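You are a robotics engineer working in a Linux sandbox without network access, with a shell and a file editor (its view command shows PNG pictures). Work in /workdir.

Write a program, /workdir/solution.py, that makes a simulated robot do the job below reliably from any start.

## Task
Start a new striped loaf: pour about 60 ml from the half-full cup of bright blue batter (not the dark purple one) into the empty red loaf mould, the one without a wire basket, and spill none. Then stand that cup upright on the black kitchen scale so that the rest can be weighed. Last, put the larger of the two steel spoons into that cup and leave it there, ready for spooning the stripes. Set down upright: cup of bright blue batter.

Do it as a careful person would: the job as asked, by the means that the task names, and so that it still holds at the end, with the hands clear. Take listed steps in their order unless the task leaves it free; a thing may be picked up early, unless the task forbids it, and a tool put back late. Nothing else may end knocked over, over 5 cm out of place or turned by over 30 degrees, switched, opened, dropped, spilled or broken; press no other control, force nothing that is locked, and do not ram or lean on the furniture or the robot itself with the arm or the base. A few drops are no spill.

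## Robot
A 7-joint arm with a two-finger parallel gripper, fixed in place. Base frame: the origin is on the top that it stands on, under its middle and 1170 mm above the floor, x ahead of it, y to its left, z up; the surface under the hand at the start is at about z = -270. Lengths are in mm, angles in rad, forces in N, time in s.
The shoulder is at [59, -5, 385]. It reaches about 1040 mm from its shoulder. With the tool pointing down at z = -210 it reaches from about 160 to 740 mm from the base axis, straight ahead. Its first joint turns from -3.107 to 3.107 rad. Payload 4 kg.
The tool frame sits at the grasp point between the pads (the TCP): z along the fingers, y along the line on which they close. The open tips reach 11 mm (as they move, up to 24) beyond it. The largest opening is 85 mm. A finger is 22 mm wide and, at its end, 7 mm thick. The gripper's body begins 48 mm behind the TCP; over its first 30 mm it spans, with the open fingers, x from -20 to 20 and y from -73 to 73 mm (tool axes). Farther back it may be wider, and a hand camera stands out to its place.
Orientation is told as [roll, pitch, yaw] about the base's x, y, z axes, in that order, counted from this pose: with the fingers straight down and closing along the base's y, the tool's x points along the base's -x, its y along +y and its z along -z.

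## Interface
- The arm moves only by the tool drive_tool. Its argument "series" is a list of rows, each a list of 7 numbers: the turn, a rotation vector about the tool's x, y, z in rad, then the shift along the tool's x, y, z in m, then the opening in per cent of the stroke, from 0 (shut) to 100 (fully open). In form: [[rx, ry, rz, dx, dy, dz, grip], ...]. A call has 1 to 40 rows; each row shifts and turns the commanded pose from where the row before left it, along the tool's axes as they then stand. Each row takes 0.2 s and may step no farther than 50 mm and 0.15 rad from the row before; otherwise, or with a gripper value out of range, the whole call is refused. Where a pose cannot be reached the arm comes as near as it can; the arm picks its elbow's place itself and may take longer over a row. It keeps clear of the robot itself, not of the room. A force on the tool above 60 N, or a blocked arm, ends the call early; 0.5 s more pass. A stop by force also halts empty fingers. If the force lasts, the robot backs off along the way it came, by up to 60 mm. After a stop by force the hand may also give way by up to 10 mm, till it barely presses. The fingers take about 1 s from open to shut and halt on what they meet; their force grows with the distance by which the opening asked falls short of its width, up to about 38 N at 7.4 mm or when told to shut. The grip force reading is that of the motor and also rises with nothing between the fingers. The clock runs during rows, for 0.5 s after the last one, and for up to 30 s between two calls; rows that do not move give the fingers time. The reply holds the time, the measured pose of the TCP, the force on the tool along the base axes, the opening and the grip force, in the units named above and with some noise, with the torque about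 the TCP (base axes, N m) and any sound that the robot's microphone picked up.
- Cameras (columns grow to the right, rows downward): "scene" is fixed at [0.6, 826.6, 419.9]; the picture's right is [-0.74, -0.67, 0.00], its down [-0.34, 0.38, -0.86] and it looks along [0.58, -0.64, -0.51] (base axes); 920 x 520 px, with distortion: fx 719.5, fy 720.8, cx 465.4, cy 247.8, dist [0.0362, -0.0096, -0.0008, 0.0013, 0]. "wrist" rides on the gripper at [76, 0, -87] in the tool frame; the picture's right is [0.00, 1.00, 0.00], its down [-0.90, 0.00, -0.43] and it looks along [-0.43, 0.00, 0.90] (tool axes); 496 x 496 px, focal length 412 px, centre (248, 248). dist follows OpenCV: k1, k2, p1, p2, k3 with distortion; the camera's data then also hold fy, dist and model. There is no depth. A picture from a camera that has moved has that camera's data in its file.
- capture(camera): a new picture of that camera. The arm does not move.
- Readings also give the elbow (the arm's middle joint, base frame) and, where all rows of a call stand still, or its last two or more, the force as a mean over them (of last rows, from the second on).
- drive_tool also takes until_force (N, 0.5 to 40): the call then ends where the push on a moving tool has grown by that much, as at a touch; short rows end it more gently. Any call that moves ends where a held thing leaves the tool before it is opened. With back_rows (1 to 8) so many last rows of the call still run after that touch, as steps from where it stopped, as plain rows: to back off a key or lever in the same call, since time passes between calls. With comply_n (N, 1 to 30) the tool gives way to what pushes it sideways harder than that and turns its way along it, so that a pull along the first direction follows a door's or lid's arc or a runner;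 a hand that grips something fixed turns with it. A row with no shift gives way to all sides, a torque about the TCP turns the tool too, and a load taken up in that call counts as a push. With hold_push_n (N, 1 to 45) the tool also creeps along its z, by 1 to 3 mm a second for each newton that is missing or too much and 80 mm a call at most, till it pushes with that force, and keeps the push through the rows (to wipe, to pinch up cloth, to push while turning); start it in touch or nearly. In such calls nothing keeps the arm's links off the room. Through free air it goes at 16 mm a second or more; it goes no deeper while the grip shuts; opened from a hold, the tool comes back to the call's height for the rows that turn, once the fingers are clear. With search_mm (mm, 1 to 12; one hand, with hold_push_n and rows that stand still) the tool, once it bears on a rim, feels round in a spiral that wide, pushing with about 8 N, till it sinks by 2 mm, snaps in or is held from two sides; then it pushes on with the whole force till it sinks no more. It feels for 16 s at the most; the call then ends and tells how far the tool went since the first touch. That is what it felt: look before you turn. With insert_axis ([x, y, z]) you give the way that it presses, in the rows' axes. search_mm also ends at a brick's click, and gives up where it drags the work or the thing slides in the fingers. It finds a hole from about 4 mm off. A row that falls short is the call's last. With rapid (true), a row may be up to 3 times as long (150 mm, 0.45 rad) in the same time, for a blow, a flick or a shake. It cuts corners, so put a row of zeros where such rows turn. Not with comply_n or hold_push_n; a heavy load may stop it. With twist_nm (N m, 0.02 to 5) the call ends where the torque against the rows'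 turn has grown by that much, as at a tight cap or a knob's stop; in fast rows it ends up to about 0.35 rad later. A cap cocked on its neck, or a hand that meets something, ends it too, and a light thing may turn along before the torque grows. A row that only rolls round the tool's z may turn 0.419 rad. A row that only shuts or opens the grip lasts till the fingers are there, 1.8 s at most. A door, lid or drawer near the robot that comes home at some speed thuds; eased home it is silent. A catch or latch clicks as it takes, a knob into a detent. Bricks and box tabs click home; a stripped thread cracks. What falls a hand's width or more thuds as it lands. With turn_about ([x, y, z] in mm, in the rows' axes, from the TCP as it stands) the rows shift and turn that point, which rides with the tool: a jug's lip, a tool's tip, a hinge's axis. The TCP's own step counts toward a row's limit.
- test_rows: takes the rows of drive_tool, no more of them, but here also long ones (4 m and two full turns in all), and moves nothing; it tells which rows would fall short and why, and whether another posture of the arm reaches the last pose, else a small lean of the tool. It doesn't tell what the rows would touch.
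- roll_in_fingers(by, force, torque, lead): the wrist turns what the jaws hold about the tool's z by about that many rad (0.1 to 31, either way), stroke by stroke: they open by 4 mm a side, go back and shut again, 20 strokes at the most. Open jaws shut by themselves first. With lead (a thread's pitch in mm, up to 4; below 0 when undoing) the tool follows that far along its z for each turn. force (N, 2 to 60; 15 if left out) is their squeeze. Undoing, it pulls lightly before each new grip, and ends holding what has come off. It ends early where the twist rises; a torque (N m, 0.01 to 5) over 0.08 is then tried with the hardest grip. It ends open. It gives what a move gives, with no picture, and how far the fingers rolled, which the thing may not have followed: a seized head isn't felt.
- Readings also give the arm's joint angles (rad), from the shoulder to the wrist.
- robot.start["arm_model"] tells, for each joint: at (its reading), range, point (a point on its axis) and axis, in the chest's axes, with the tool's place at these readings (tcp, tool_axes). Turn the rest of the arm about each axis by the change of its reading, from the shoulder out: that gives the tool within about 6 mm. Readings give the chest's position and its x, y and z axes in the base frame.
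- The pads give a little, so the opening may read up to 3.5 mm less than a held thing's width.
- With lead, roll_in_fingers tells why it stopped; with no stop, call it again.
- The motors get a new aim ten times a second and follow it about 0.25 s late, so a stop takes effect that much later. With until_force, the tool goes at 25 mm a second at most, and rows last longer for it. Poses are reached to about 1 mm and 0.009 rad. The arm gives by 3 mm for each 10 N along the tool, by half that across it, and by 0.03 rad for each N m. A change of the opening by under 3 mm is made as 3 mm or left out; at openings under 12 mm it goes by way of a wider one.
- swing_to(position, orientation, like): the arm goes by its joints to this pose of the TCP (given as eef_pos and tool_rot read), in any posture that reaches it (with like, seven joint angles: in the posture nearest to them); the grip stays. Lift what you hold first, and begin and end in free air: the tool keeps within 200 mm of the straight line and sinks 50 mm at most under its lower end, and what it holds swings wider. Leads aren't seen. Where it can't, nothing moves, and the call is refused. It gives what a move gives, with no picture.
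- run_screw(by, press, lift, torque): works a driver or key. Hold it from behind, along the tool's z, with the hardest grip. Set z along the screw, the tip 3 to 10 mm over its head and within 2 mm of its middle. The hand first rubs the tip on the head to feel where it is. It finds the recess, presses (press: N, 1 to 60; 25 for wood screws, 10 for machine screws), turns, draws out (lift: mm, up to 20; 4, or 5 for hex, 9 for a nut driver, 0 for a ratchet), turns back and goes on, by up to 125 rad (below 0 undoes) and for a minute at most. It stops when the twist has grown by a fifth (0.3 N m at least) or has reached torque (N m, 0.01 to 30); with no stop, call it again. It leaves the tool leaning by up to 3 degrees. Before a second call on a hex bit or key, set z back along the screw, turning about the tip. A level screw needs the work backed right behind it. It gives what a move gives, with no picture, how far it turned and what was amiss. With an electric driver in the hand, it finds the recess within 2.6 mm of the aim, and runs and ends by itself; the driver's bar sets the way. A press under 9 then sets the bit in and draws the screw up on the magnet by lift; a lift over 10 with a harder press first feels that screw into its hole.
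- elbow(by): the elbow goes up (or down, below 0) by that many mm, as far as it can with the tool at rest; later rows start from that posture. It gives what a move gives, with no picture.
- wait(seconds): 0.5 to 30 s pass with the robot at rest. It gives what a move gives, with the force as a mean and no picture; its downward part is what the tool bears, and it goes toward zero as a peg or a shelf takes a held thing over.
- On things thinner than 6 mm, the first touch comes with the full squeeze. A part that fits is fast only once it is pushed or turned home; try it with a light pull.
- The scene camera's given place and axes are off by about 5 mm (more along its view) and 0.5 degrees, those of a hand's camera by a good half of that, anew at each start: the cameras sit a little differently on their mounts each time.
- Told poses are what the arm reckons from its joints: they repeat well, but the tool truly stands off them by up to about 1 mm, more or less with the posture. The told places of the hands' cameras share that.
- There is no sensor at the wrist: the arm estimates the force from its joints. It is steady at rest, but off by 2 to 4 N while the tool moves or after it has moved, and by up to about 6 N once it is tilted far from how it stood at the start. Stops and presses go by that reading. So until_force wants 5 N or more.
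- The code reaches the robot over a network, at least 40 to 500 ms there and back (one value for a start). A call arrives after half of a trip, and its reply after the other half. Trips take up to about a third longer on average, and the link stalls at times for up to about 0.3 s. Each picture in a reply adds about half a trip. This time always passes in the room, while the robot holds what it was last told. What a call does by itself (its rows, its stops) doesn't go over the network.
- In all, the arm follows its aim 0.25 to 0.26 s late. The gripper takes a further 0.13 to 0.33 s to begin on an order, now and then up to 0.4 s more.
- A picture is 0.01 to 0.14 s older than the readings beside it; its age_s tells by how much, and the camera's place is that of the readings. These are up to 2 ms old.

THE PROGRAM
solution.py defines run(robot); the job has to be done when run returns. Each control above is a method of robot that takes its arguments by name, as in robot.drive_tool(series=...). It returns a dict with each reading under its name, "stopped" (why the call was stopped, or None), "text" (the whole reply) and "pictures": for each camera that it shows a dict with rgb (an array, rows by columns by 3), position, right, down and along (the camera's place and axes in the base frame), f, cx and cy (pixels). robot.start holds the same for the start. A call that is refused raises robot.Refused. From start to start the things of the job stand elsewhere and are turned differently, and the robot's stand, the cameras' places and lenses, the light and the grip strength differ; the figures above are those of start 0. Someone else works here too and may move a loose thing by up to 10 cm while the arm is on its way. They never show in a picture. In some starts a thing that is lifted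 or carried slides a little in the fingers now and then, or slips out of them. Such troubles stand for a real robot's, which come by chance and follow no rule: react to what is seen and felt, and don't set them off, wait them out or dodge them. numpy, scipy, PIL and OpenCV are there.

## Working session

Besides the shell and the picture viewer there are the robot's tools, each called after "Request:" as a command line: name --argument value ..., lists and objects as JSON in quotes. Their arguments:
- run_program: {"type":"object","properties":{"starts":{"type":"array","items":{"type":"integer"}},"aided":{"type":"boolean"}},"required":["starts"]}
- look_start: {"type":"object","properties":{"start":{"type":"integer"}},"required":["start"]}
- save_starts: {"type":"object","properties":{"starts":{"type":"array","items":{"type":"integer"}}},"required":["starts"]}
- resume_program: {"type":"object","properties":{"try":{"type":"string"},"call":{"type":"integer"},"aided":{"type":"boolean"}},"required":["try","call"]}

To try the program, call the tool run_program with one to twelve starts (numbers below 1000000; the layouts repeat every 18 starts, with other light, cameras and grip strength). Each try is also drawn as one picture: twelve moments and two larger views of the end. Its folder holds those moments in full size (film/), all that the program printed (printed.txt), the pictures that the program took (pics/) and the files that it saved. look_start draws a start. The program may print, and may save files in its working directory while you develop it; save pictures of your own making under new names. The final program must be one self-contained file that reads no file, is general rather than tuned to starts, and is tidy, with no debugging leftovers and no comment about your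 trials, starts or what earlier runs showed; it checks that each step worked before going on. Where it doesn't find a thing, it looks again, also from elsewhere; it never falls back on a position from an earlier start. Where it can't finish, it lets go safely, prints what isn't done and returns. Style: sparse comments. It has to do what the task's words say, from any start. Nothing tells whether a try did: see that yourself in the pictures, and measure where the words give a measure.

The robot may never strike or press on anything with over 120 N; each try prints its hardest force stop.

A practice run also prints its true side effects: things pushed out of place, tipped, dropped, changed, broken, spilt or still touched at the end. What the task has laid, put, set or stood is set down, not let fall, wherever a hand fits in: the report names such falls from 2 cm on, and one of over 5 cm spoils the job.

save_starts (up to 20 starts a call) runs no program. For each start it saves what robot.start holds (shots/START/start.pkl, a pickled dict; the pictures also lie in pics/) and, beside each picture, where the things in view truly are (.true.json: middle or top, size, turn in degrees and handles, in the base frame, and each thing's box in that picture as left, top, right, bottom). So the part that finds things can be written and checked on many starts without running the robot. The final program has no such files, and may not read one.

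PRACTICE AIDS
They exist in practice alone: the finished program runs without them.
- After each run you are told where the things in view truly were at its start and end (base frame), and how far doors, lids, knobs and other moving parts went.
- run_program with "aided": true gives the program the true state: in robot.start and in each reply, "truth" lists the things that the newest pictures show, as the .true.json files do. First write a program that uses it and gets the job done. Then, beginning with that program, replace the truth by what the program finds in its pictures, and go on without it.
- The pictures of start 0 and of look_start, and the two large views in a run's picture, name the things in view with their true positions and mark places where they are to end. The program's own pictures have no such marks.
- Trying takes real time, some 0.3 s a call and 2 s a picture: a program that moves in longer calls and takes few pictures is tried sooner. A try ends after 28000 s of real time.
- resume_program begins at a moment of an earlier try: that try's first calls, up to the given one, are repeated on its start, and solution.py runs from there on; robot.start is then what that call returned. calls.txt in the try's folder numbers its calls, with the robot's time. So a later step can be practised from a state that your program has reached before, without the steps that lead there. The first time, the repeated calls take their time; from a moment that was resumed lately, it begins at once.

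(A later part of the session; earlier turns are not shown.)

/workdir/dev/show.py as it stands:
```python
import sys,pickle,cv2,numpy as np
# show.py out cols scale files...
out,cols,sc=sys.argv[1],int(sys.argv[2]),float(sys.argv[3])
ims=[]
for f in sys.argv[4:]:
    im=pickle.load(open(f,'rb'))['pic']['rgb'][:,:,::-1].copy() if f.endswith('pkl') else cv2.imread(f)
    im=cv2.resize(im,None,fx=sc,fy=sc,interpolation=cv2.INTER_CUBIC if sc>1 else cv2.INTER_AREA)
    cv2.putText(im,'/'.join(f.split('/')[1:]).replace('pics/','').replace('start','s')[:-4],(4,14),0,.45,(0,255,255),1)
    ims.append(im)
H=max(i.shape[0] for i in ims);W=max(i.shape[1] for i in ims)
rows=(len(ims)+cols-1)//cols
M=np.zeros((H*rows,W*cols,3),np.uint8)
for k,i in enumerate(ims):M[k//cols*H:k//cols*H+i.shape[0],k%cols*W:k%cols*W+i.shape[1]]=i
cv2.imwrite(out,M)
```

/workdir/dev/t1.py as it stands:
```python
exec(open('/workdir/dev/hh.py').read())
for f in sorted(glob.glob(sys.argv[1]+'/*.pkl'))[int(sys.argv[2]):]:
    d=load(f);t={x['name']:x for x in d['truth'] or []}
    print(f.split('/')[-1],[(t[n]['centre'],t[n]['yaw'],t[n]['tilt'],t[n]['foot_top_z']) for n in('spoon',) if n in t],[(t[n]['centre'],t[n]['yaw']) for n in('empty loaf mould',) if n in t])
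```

Request:
run_program --starts '[135,128,133,120,134,117]' --aided true

```text
start 135: the program ran to its end; ended at 479 s after 188 calls; force stops 0; side effects: swirl stick was pushed out of place; picture: runs/044_start135/film.png
truly, at the start (base frame, mm): cup of blue batter middle [500.0, 435.0, -220.0], turned 85.0 degrees; empty loaf mould middle [750.0, 420.0, -222.0], turned 180.0 degrees; kitchen scale pan top [420.0, 232.0, -251.0], turned 180.0 degrees; spoon middle [400.0, 564.0, -261.0], turned 99.0 degrees; lid middle [390.0, 70.0, -161.0], turned 170.0 degrees; kitchen scale tare button middle [365.0, 336.0, -251.0], slid to -0.0 (shut 0.0, open 2.0); empty mixing cup middle [175.0, 330.0, -220.0], turned 180.0 degrees; kitchen scale middle [420.0, 250.0, -260.0], turned 180.0 degrees; swirl stick middle [275.0, 270.0, -267.0], turned -89.0 degrees; bottle of patchouli oil middle [390.0, 70.0, -213.0], turned 170.0 degrees; microwave door middle [16.0, 192.0, -129.0], turned to 0.0 degrees (shut 0.0, open 100.0); alcohol spray trigger middle [454.0, -100.0, -90.0], turned to -0.0 degrees (shut 0.0, open 20.0); teaspoon middle [485.0, 129.0, -263.0], turned -99.0 degrees
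truly, at the end (base frame, mm): cup of blue batter middle [421.0, 237.0, -201.0], turned 37.0 degrees; empty loaf mould middle [750.0, 420.0, -222.0], turned 180.0 degrees; kitchen scale pan top [420.0, 232.0, -251.0], turned -180.0 degrees; spoon middle [449.0, 217.0, -163.0], turned 144.0 degrees; lid middle [390.0, 70.0, -161.0], turned 170.0 degrees; kitchen scale middle [420.0, 250.0, -260.0], turned -180.0 degrees; kitchen scale tare button middle [365.0, 336.0, -251.0], slid to -0.0 (shut 0.0, open 2.0); bottle of patchouli oil middle [390.0, 70.0, -213.0], turned 170.0 degrees; teaspoon middle [486.0, 129.0, -263.0], turned -100.0 degrees; swirl stick middle [222.0, 270.0, -268.0], turned -79.0 degrees; empty mixing cup middle [175.0, 330.0, -220.0], turned 180.0 degrees; alcohol spray trigger middle [454.0, -100.0, -90.0], turned to -0.0 degrees (shut 0.0, open 20.0); alcohol spray middle [428.0, -85.0, -158.0], turned 150.0 degrees; kitchen roll middle [280.0, -100.0, -155.0], turned 180.0 degrees; wire basket middle [752.0, 185.0, -213.0], turned -169.0 degrees; rainbow soap loaf middle [750.0, 184.0, -218.0]
truly, parts that move: kitchen scale tare button slides from 0 (shut) to 2 (open) mm: -0 at the start, -0 to -0 on the way, -0 at the end; microwave door turns from 0 (shut) to 100 (open) degrees: 0 at the start, 0 to 0 on the way, 0 at the end; alcohol spray trigger turns from 0 (shut) to 20 (open) degrees: -0 at the start, -0 to -0 on the way, -0 at the end; microwave power dial turns from 0 (shut) to 180 (open) degrees: 180 at the start, 180 to 180 on the way, 180 at the end; microwave turntable turns from 0 (shut) to 90 (open) degrees: 0 at the start, 0 to 0 on the way, 0 at the end; microwave timer dial turns from 0 (shut) to 300 (open) degrees: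 0 at the start, 0 to 0 on the way, 0 at the end; top right drawer unit drawer slides from 0 (shut) to 475 (open) mm: 0 at the start, 0 to 0 on the way, 0 at the end
dropped at 0.8 [352. 286. -68.]
Trying again: dropped.
Done

start 128: the program ran to its end; ended at 221 s after 115 calls; force stops 0; side effects: none; picture: runs/044_start128/film.png
truly, at the start (base frame, mm): cup of blue batter middle [500.0, 370.0, -220.0], turned 180.0 degrees; empty loaf mould middle [746.0, 334.0, -222.0], turned 171.0 degrees; kitchen scale pan top [420.0, 182.0, -251.0], turned 180.0 degrees; spoon middle [655.0, 520.0, -261.0], turned 16.0 degrees; lid middle [390.0, 20.0, -161.0], turned 170.0 degrees; kitchen scale middle [420.0, 200.0, -260.0], turned 180.0 degrees; kitchen scale tare button middle [365.0, 286.0, -251.0], slid to -0.0 (shut 0.0, open 2.0); bottle of patchouli oil middle [390.0, 20.0, -213.0], turned 170.0 degrees; swirl stick middle [275.0, 220.0, -267.0], turned -89.0 degrees; teaspoon middle [485.0, 80.0, -263.0], turned -99.0 degrees; alcohol spray trigger middle [454.0, -150.0, -90.0], turned to -0.0 degrees (shut 0.0, open 20.0); empty mixing cup middle [175.0, 280.0, -220.0], turned 180.0 degrees
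truly, at the end (base frame, mm): cup of blue batter middle [418.0, 186.0, -201.0], turned 132.0 degrees; empty loaf mould middle [746.0, 334.0, -222.0], turned 171.0 degrees; spoon middle [421.0, 262.0, -242.0], turned 175.0 degrees; kitchen scale tare button middle [365.0, 286.0, -251.0], slid to -0.0 (shut 0.0, open 2.0); empty mixing cup middle [175.0, 280.0, -220.0], turned 180.0 degrees; swirl stick middle [275.0, 220.0, -267.0], turned -89.0 degrees; lid middle [390.0, 20.0, -161.0], turned 170.0 degrees; kitchen scale middle [420.0, 200.0, -260.0], turned 180.0 degrees; bottle of patchouli oil middle [390.0, 20.0, -213.0], turned 170.0 degrees; microwave door middle [16.0, 142.0, -129.0], turned to 0.0 degrees (shut 0.0, open 100.0); teaspoon middle [485.0, 80.0, -263.0], turned -99.0 degrees; alcohol spray trigger middle [454.0, -150.0, -90.0], turned to -0.0 degrees (shut 0.0, open 20.0); kitchen roll middle [280.0, -150.0, -155.0], turned 180.0 degrees; alcohol spray middle [428.0, -135.0, -158.0], turned 150.0 degrees
truly, parts that move: kitchen scale tare button slides from 0 (shut) to 2 (open) mm: -0 at the start, -0 to -0 on the way, -0 at the end; alcohol spray trigger turns from 0 (shut) to 20 (open) degrees: -0 at the start, -0 to -0 on the way, -0 at the end; microwave door turns from 0 (shut) to 100 (open) degrees: 0 at the start, 0 to 0 on the way, 0 at the end; microwave turntable turns from 0 (shut) to 90 (open) degrees: 0 at the start, 0 to 0 on the way, 0 at the end
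dropped at 0.84 [376. 238. -48.]
Trying again: dropped.
Trouble the large spoon was not found

start 133: the program ran to its end; ended at 311 s after 138 calls; force stops 0; side effects: none; picture: runs/044_start133/film.png
truly, at the start (base frame, mm): cup of blue batter middle [371.0, 372.0, -220.0], turned -91.0 degrees; empty loaf mould middle [688.0, 372.0, -222.0], turned -5.0 degrees; kitchen scale pan top [370.0, 182.0, -251.0], turned 180.0 degrees; spoon middle [454.0, 527.0, -261.0], turned -118.0 degrees; empty mixing cup middle [125.0, 280.0, -220.0], turned 180.0 degrees
truly, at the end (base frame, mm): cup of blue batter middle [368.0, 187.0, -201.0], turned -131.0 degrees; empty loaf mould middle [688.0, 372.0, -222.0], turned -5.0 degrees; spoon middle [429.0, 226.0, -246.0], turned 150.0 degrees; kitchen scale tare button middle [315.0, 286.0, -251.0], slid to -0.0 (shut 0.0, open 2.0); empty mixing cup middle [125.0, 280.0, -220.0], turned 180.0 degrees; swirl stick middle [225.0, 220.0, -267.0], turned -89.0 degrees; lid middle [340.0, 20.0, -161.0], turned 170.0 degrees; kitchen scale middle [370.0, 200.0, -260.0], turned 180.0 degrees; bottle of patchouli oil middle [340.0, 20.0, -213.0], turned 170.0 degrees; microwave door middle [-34.0, 142.0, -129.0], turned to 0.0 degrees (shut 0.0, open 100.0); teaspoon middle [435.0, 79.0, -263.0], turned -100.0 degrees; sponge middle [-40.0, 295.0, -254.0]; alcohol spray trigger middle [404.0, -150.0, -90.0], turned to -0.0 degrees (shut 0.0, open 20.0); kitchen roll middle [230.0, -150.0, -155.0], turned 180.0 degrees; alcohol spray middle [378.0, -135.0, -158.0], turned 150.0 degrees
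truly, parts that move: kitchen scale tare button slides from 0 (shut) to 2 (open) mm: -0 at the start, -0 to -0 on the way, -0 at the end; microwave door turns from 0 (shut) to 100 (open) degrees: 0 at the start, 0 to 0 on the way, 0 at the end; alcohol spray trigger turns from 0 (shut) to 20 (open) degrees: -0 at the start, -0 to -0 on the way, -0 at the end
dropped at 0.87 [346. 228. -31.]
Trying again: dropped.
Trouble the large spoon was not found

start 120: the program ran to its end; ended at 209 s after 109 calls; force stops 0; side effects: none; picture: runs/044_start120/film.png
truly, at the start (base frame, mm): cup of blue batter middle [387.0, 384.0, -220.0], turned -157.0 degrees; empty loaf mould middle [723.0, 378.0, -222.0], turned -17.0 degrees; kitchen scale pan top [420.0, 182.0, -251.0], turned 180.0 degrees; spoon middle [541.0, 535.0, -261.0], turned -2.0 degrees; kitchen scale tare button middle [365.0, 286.0, -251.0], slid to -0.0 (shut 0.0, open 2.0); kitchen scale middle [420.0, 200.0, -260.0], turned 180.0 degrees
truly, at the end (base frame, mm): cup of blue batter middle [420.0, 182.0, -201.0], turned 166.0 degrees; empty loaf mould middle [723.0, 378.0, -222.0], turned -17.0 degrees; spoon middle [364.0, 282.0, -252.0], turned 68.0 degrees; kitchen scale tare button middle [365.0, 286.0, -251.0], slid to -0.0 (shut 0.0, open 2.0); empty mixing cup middle [175.0, 280.0, -220.0], turned 180.0 degrees; swirl stick middle [275.0, 220.0, -267.0], turned -89.0 degrees; lid middle [390.0, 20.0, -161.0], turned 170.0 degrees; kitchen scale middle [420.0, 200.0, -260.0], turned 180.0 degrees; bottle of patchouli oil middle [390.0, 20.0, -213.0], turned 170.0 degrees; microwave door middle [16.0, 142.0, -129.0], turned to 0.0 degrees (shut 0.0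, open 100.0); teaspoon middle [485.0, 79.0, -263.0], turned -100.0 degrees; sponge middle [10.0, 295.0, -254.0]; alcohol spray trigger middle [454.0, -150.0, -90.0], turned to -0.0 degrees (shut 0.0, open 20.0); kitchen roll middle [280.0, -150.0, -155.0], turned 180.0 degrees; alcohol spray middle [428.0, -135.0, -158.0], turned 150.0 degrees
truly, parts that move: kitchen scale tare button slides from 0 (shut) to 2 (open) mm: -0 at the start, -0 to -0 on the way, -0 at the end; microwave door turns from 0 (shut) to 100 (open) degrees: 0 at the start, 0 to 0 on the way, 0 at the end; microwave turntable turns from 0 (shut) to 90 (open) degrees: 0 at the start, 0 to 0 on the way, 0 at the end; alcohol spray trigger turns from 0 (shut) to 20 (open) degrees: -0 at the start, -0 to -0 on the way, -0 at the end
dropped at 0.62 [361. 314. -87.]
Trying again: dropped.
Trouble the large spoon was not found

start 134: the program ran to its end; ended at 358 s after 193 calls; force stops 0; side effects: none; picture: runs/044_start134/film.png
truly, at the start (base frame, mm): cup of blue batter middle [456.0, 434.0, -220.0], turned -147.0 degrees; empty loaf mould middle [700.0, 420.0, -222.0], turned 180.0 degrees; kitchen scale pan top [370.0, 232.0, -251.0], turned 180.0 degrees; spoon middle [447.0, 564.0, -261.0], turned 169.0 degrees; empty mixing cup middle [125.0, 330.0, -220.0], turned 180.0 degrees; kitchen scale tare button middle [315.0, 336.0, -251.0], slid to -0.0 (shut 0.0, open 2.0); swirl stick middle [225.0, 270.0, -267.0], turned -89.0 degrees; microwave door middle [-34.0, 192.0, -129.0], turned to 0.0 degrees (shut 0.0, open 100.0); kitchen scale middle [370.0, 250.0, -260.0], turned 180.0 degrees
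truly, at the end (base frame, mm): cup of blue batter middle [371.0, 237.0, -201.0], turned 159.0 degrees; empty loaf mould middle [690.0, 381.0, -222.0], turned -166.0 degrees; kitchen scale pan top [370.0, 232.0, -251.0], turned 180.0 degrees; spoon middle [402.0, 222.0, -163.0], turned 155.0 degrees; lid middle [340.0, 70.0, -161.0], turned 170.0 degrees; kitchen scale middle [370.0, 250.0, -260.0], turned 180.0 degrees; kitchen scale tare button middle [315.0, 336.0, -251.0], slid to -0.0 (shut 0.0, open 2.0); bottle of patchouli oil middle [340.0, 70.0, -213.0], turned 170.0 degrees; teaspoon middle [436.0, 129.0, -263.0], turned -100.0 degrees; swirl stick middle [225.0, 270.0, -267.0], turned -89.0 degrees; empty mixing cup middle [125.0, 330.0, -220.0], turned 180.0 degrees; alcohol spray trigger middle [404.0, -100.0, -90.0], turned to -0.0 degrees (shut 0.0, open 20.0); alcohol spray middle [378.0, -85.0, -158.0], turned 150.0 degrees; wire basket middle [702.0, 185.0, -213.0], turned -169.0 degrees; rainbow soap loaf middle [700.0, 184.0, -218.0]; kitchen roll middle [230.0, -100.0, -155.0], turned 180.0 degrees
truly, parts that move: kitchen scale tare button slides from 0 (shut) to 2 (open) mm: -0 at the start, -0 to -0 on the way, -0 at the end; microwave door turns from 0 (shut) to 100 (open) degrees: 0 at the start, 0 to 0 on the way, 0 at the end; alcohol spray trigger turns from 0 (shut) to 20 (open) degrees: -0 at the start, -0 to -0 on the way, -0 at the end; microwave turntable turns from 0 (shut) to 90 (open) degrees: 0 at the start, 0 to 0 on the way, 0 at the end
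Trying again: the arm was stopped: the held thing left the tool; the commanded pose is now the measured one.
Done

start 117: the program ran to its end; ended at 338 s after 171 calls; force stops 0; side effects: none; picture: runs/044_start117/film.png
truly, at the start (base frame, mm): cup of blue batter middle [500.0, 435.0, -220.0], turned 85.0 degrees; empty loaf mould middle [750.0, 420.0, -222.0], turned 180.0 degrees; kitchen scale pan top [420.0, 232.0, -251.0], turned 180.0 degrees; spoon middle [400.0, 564.0, -261.0], turned 99.0 degrees; lid middle [390.0, 70.0, -161.0], turned 170.0 degrees; kitchen scale middle [420.0, 250.0, -260.0], turned 180.0 degrees; kitchen scale tare button middle [365.0, 336.0, -251.0], slid to -0.0 (shut 0.0, open 2.0); bottle of patchouli oil middle [390.0, 70.0, -213.0], turned 170.0 degrees; teaspoon middle [485.0, 129.0, -263.0], turned -99.0 degrees; swirl stick middle [275.0, 270.0, -267.0], turned -89.0 degrees; alcohol spray trigger middle [454.0, -100.0, -90.0], turned to -0.0 degrees (shut 0.0, open 20.0); empty mixing cup middle [175.0, 330.0, -220.0], turned 180.0 degrees
truly, at the end (base frame, mm): cup of blue batter middle [422.0, 232.0, -201.0], turned 36.0 degrees; empty loaf mould middle [750.0, 420.0, -222.0], turned 180.0 degrees; kitchen scale pan top [420.0, 232.0, -251.0], turned 180.0 degrees; spoon middle [448.0, 217.0, -166.0], turned 149.0 degrees; lid middle [390.0, 70.0, -161.0], turned 170.0 degrees; kitchen scale middle [420.0, 250.0, -260.0], turned 180.0 degrees; kitchen scale tare button middle [365.0, 336.0, -251.0], slid to -0.0 (shut 0.0, open 2.0); bottle of patchouli oil middle [390.0, 70.0, -213.0], turned 170.0 degrees; teaspoon middle [485.0, 129.0, -263.0], turned -100.0 degrees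; swirl stick middle [275.0, 270.0, -267.0], turned -89.0 degrees; empty mixing cup middle [175.0, 330.0, -220.0], turned 180.0 degrees; alcohol spray trigger middle [454.0, -100.0, -90.0], turned to -0.0 degrees (shut 0.0, open 20.0); alcohol spray middle [428.0, -85.0, -158.0], turned 150.0 degrees; wire basket middle [752.0, 185.0, -213.0], turned -169.0 degrees; rainbow soap loaf middle [750.0, 184.0, -218.0]; kitchen roll middle [280.0, -100.0, -155.0], turned 180.0 degrees
truly, parts that move: kitchen scale tare button slides from 0 (shut) to 2 (open) mm: -0 at the start, -0 to -0 on the way, -0 at the end; alcohol spray trigger turns from 0 (shut) to 20 (open) degrees: -0 at the start, -0 to -0 on the way, -0 at the end; microwave door turns from 0 (shut) to 100 (open) degrees: 0 at the start, 0 to 0 on the way, 0 at the end; microwave turntable turns from 0 (shut) to 90 (open) degrees: 0 at the start, 0 to 0 on the way, 0 at the end
dropped at 0.56 [ 305.  368. -118.]
Trying again: dropped.
Done
```

```bash
cd /workdir; cat /tmp/k16.txt | awk '{print}' | grep -c "ok .*ok"; grep -v "ok .*| ok" /tmp/k16.txt; python3 dev/t1.py runs/044_start134 19 | cut -c1-150; grep -n "" runs/044_start134/moves.txt | sed -n '/find_spoon/,$p' | sed -e 's/q\[[^]]*\]//' -e 's/  */ /g' | cut -c1-130 | grep -B16 -A14 "left the tool"
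```

```text
48
19_on_pan.locate_w.pkl [([447.0, 564.0, -261.0], 169.0, 0, [-270.0, -252.0])] [([700.0, 420.0, -222.0], 180.0)]
20_take.locate_w.pkl [([447.0, 564.0, -261.0], 169.0, 0, [-270.0, -252.0])] [([700.0, 420.0, -222.0], 180.0)]
21_fetch.sight_w.pkl [([495.0, 544.0, -261.0], 169.0, 0, [-270.0, -252.0])] [([700.0, 420.0, -222.0], 180.0)]
22_take.locate_w.pkl [([401.0, 393.0, -252.0], 94.0, 16, [-279.0, -225.0])] [([690.0, 381.0, -222.0], -166.0)]
23_take.locate_w.pkl [([401.0, 393.0, -252.0], 94.0, 16, [-279.0, -225.0])] [([690.0, 381.0, -222.0], -166.0)]
24_take.locate_w.pkl [([401.0, 393.0, -252.0], 94.0, 16, [-279.0, -225.0])] [([690.0, 381.0, -222.0], -166.0)]
25_take.locate_w.pkl [([401.0, 393.0, -252.0], 94.0, 16, [-279.0, -225.0])] [([690.0, 381.0, -222.0], -166.0)]
26_take.locate_w.pkl [([401.0, 393.0, -252.0], 94.0, 16, [-279.0, -225.0])] [([690.0, 381.0, -222.0], -166.0)]
27_take.locate_w.pkl [([401.0, 393.0, -252.0], 94.0, 16, [-279.0, -225.0])] [([690.0, 381.0, -222.0], -166.0)]
28_fetch.sight_w.pkl [([401.0, 393.0, -252.0], 94.0, 16, [-279.0, -225.0])] [([690.0, 381.0, -222.0], -166.0)]
29_take.locate_w.pkl [([400.0, 473.0, -261.0], 52.0, 2, [-271.0, -252.0])] [([690.0, 381.0, -222.0], -166.0)]
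30_fetch.sight_w.pkl [([400.0, 473.0, -261.0], 52.0, 2, [-271.0, -252.0])] [([690.0, 381.0, -222.0], -166.0)]
31__pic2.check_w.pkl [([398.0, 478.0, -254.0], 55.0, 3, [-264.0, -243.0])] [([690.0, 381.0, -222.0], -166.0)]
32_on_pan.locate_w.pkl [([323.0, 398.0, -251.0], 79.0, 13, [-277.0, -225.0])] [([690.0, 381.0, -222.0], -166.0)]
33_take.locate_w.pkl [([323.0, 398.0, -251.0], 79.0, 13, [-277.0, -225.0])] [([690.0, 381.0, -222.0], -166.0)]
34_fetch.sight_w.pkl [([323.0, 398.0, -251.0], 79.0, 13, [-277.0, -225.0])] [([690.0, 381.0, -222.0], -166.0)]
35_take.locate_w.pkl [([399.0, 478.0, -261.0], 55.0, 4, [-271.0, -251.0])] [([690.0, 381.0, -222.0], -166.0)]
36_fetch.sight_w.pkl [([399.0, 478.0, -261.0], 55.0, 4, [-271.0, -251.0])] [([690.0, 381.0, -222.0], -166.0)]
37_put_in_cup.check_w.pkl [([399.0, 479.0, -253.0], 55.0, 4, [-264.0, -242.0])] [([690.0, 381.0, -222.0], -166.0)]
38_put_in_cup.check_w.pkl [([369.0, 239.0, -23.0], 153.0, 66, [-113.0, 68.0])] [([690.0, 381.0, -222.0], -166.0)]
39_attempt.put_spoon_w.pkl [([402.0, 222.0, -163.0], 155.0, 65, [-253.0, -73.0])] [([690.0, 381.0, -222.0], -166.0)]
161:# fit_spoon [ 398. 473.6 -269.8] [11.9 -0.2 53.2] 0.54
162:# fit_spoon [ 401.2 474.3 -270. ] [ 0.8 -0. 52.4] 0.6
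163:218.5 fetch.jaws [ 382. 451.8 -199. ] F[-1.0, 0.5, 1.2] gap 34.0 0.2 
164:220.1 take.fetch [ 383.1 451.1 -236.8] F[-1.1, 0.5, 2.9] gap 34.0 0.1 
165:221.7 take.fetch [ 384. 451.5 -243.9] F[-1.5, 1.1, 2.6] gap 34.0 0.1 
166:223.9 fetch.jaws [ 383.9 451.4 -244. ] F[-1.4, 1.0, 2.6] gap 8.8 35.9 
167:224.8 take.fetch [ 384. 451.2 -236.8] F[0.0, 1.3, -1.0] gap 8.8 35.7 
168:225.6 take.fetch [ 382.2 452. -235.8] F[-0.1, 0.6, -0.2] gap 8.8 35.9 
169:226.4 take.fetch [ 381.7 453.7 -236.6] F[-0.6, -0.1, 1.1] gap 8.8 35.3 
170:227.2 take.fetch [ 382.8 454.9 -236. ] F[0.4, 1.7, 0.6] gap 8.8 35.8 
171:228.0 take.fetch [ 382.9 455. -236.4] F[-0.6, 1.0, 1.7] gap 8.8 35.8 
172:228.8 take.fetch [ 382.9 455.7 -236.4] F[-1.1, 0.6, 1.5] gap 8.8 35.7 
173:# 31__pic2.check_w
174:# fit_spoon [ 398.5 478.3 -262.1] [ 0.8 -0.9 55.2] 0.63
175:# fit_spoon [ 400.3 480.1 -241.2] [179.1 -3.3 55.7] 0.59
176:234.2 put_spoon._pic2 [ 382.2 456.5 -126.1] F[0.5, 0.6, -0.1] gap 8.8 35.5 
177:236.3 put_spoon._pic2 [ 318.9 432. -126. ] F[-0.3, -0.4, 2.0] gap 0.0 28.8 the held thing left the tool; the commanded pose is
178:238.3 release.jaws [ 319. 432. -126.] F[-0.1, -0.2, 1.8] gap 34.8 0.0 
179:240.5 let_go.release [319. 431.9 -65.9] F[0.3, 0.5, 1.3] gap 34.8 0.0 
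180:242.2 let_go.release [319.6 432.5 -6.1] F[0.8, 0.2, 0.2] gap 85.2 0.1 
181:245.3 on_pan.locate [376.6 421.9 22.6] F[-1.3, -1.0, 2.2] gap 85.2 0.1 
182:248.4 on_pan.locate [356.9 355.5 36.5] F[-0.9, 0.0, 2.5] gap 85.2 0.1 
183:251.4 on_pan.locate [259.7 284.1 28.7] F[0.3, 1.2, 0.5] gap 85.2 0.1 
184:# 32_on_pan.locate_w
185:# find_cup [ 374.17 235.9 -171. ] 0.14
186:# find_cup [ 370.7 237.54 -152. ] 0.73
187:# find_scale (array([ 372. , 252. , -260.5]), np.float64(91.5)) 0.55
188:254.8 take.locate [263.5 466.7 28.7] F[-1.6, 0.3, 2.9] gap 85.2 0.1 
189:# 33_take.locate_w
190:# find_spoon [322. 394.] 1.43 0.55
191:# fit_spoon [ 325.8 398. -270. ] [-4.1 -0. 81. ] 0.43
```

```bash
cd /workdir && grep -n "" runs/044_start134/moves.txt | sed -n '/find_spoon/,$p' | sed -e 's/q\[[^]]*\]//' -e 's/  */ /g' | cut -c1-130 | head -52; python3 dev/show.py /tmp/a.png 4 1 runs/044_start134/2[012]_*.pkl $(ls runs/044_start128/*.pkl | tail -1)
```

```text
78:# find_spoon [444. 566.] 2.97 0.66
79:# fit_spoon [ 445.3 564.9 -270. ] [ -2.8 0. 170.1] 0.44
80:92.8 take.fetch [ 442.4 565. -107.9] F[-2.1, 1.0, 0.8] gap 85.2 0.2 
81:94.3 take.fetch [ 442.2 565.4 -197.4] F[0.3, -0.3, 1.2] gap 85.2 0.0 
82:# 21_fetch.sight_w
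83:# fit_spoon [ 412.4 568.3 -270. ] [ 0. 0. 170.8] 0.31
84:# fit_spoon [ 447.7 554.1 -269.2] [ 22.8 -0. 170.1] 0.35
85:# fit_spoon [ 407.5 564.3 -269.8] [ 10.8 -0.3 174.1] 0.32
86:98.2 fetch.jaws [ 441.2 565.2 -197.6] F[1.0, 0.5, 1.4] gap 34.0 0.0 
87:99.8 take.fetch [ 445.8 557.4 -235.2] F[-0.8, 1.3, 1.5] gap 34.0 0.2 
88:101.2 take.fetch [ 445.2 559.3 -240.7] F[-0.5, -0.2, 4.9] gap 34.4 0.8 
89:103.3 fetch.jaws [ 445.2 563.9 -237.3] F[-0.8, 2.4, 6.9] gap 4.8 32.8 
90:104.2 take.fetch [ 445. 563.4 -236.3] F[0.1, 2.8, 5.2] gap 4.4 32.6 
91:105.3 take.fetch [ 436.3 551.8 -231.9] F[4.3, 5.3, 7.1] gap 6.0 34.2 
92:106.7 take.fetch [ 423.5 532.8 -232.5] F[2.3, 5.8, 12.6] gap 3.2 31.4 
93:107.7 take.fetch [ 416.7 517.9 -232.7] F[2.8, 6.0, 14.3] gap 3.2 31.4 
94:109.1 take.fetch [ 408. 500.9 -233.3] F[3.6, 5.5, 16.8] gap 3.2 31.6 
95:110.4 take.fetch [ 399.1 483.2 -234.4] F[1.4, 5.6, 15.7] gap 3.2 31.1 
96:111.2 take.let_go [ 399. 482.9 -234.5] F[1.5, 5.1, 17.5] gap 3.6 31.8 
97:112.5 take.let_go [ 398.4 482.8 -233.7] F[-1.5, 0.9, 4.2] gap 3.2 31.3 stopped in row 4: the force on the tool changed by as mu
98:114.9 release.jaws [ 398.2 482.8 -233.4] F[-0.2, 1.0, -0.3] gap 34.8 0.1 
99:117.0 let_go.release [ 399.4 483. -175.5] F[-1.1, 1.1, 1.0] gap 34.8 0.1 
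100:118.7 let_go.release [ 398.5 482.7 -115.4] F[-0.5, 0.4, -0.3] gap 85.2 0.0 
101:121.7 take.locate [279.7 494. 28.6] F[0.1, 2.6, 0.5] gap 85.2 0.0 
102:# 22_take.locate_w
103:# find_spoon [402. 394.] 1.69 0.34
104:# fit_spoon [ 405. 394.3 -269.7] [-14.5 -0.1 96.2] 0.4
105:127.1 take.locate [444.1 539.7 28.5] F[-1.0, 0.0, 0.7] gap 85.2 0.1 
106:# 23_take.locate_w
107:# find_spoon [422. 390.] 1.99 0.22
108:131.5 take.locate [310.4 504.4 29.1] F[-0.1, 0.2, 2.5] gap 85.2 0.0 
109:# 24_take.locate_w
110:# find_spoon [402. 388.] 1.68 0.34
111:# fit_spoon [ 403.9 393.4 -269.7] [-13.1 -0. 95.8] 0.46
112:137.0 take.locate [457.8 566.9 25.6] F[-1.2, -0.1, 1.1] gap 85.2 0.0 
113:139.4 take.locate [588.7 553.4 29. ] F[-1.2, -0.2, -0.1] gap 85.2 0.0 
114:# 25_take.locate_w
115:# find_spoon [672. 676.] -0.07 0.26
116:144.9 take.locate [388.9 585.3 19.8] F[-1.6, 0.4, 1.9] gap 85.2 0.1 
117:147.5 take.locate [210.2 469.9 29.2] F[0.2, 1.2, 1.1] gap 85.2 0.0 
118:# 26_take.locate_w
119:# find_spoon [404. 392.] 1.73 0.36
120:# fit_spoon [ 408. 394.4 -269.3] [-20.9 -0.2 97.9] 0.32
121:152.7 take.locate [366. 408.7 28.5] F[-2.3, 1.3, 1.5] gap 85.2 0.1 
122:# 27_take.locate_w
123:# find_spoon [402. 386.] 1.68 0.45
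124:# fit_spoon [ 403.3 394.8 -269.7] [-14.2 -0.1 95. ] 0.52
125:158.1 take.fetch [415.8 630.9 71.7] F[-1.1, -0.8, 2.2] gap 85.2 0.1 
126:160.1 take.fetch [353.9 839.6 177.2] F[-1.0, 0.0, 0.2] gap 85.2 0.0 
127:162.7 take.fetch [458.7 790.6 102.7] F[-1.5, 0.5, 2.1] gap 85.2 0.1 
128:165.4 take.fetch [466.9 643.2 -32.8] F[-0.3, 1.5, 2.4] gap 85.2 0.1 
129:167.8 take.fetch [ 401.4 394. -109.8] F[1.0, 1.2, 0.6] gap 85.2 0.2 
```

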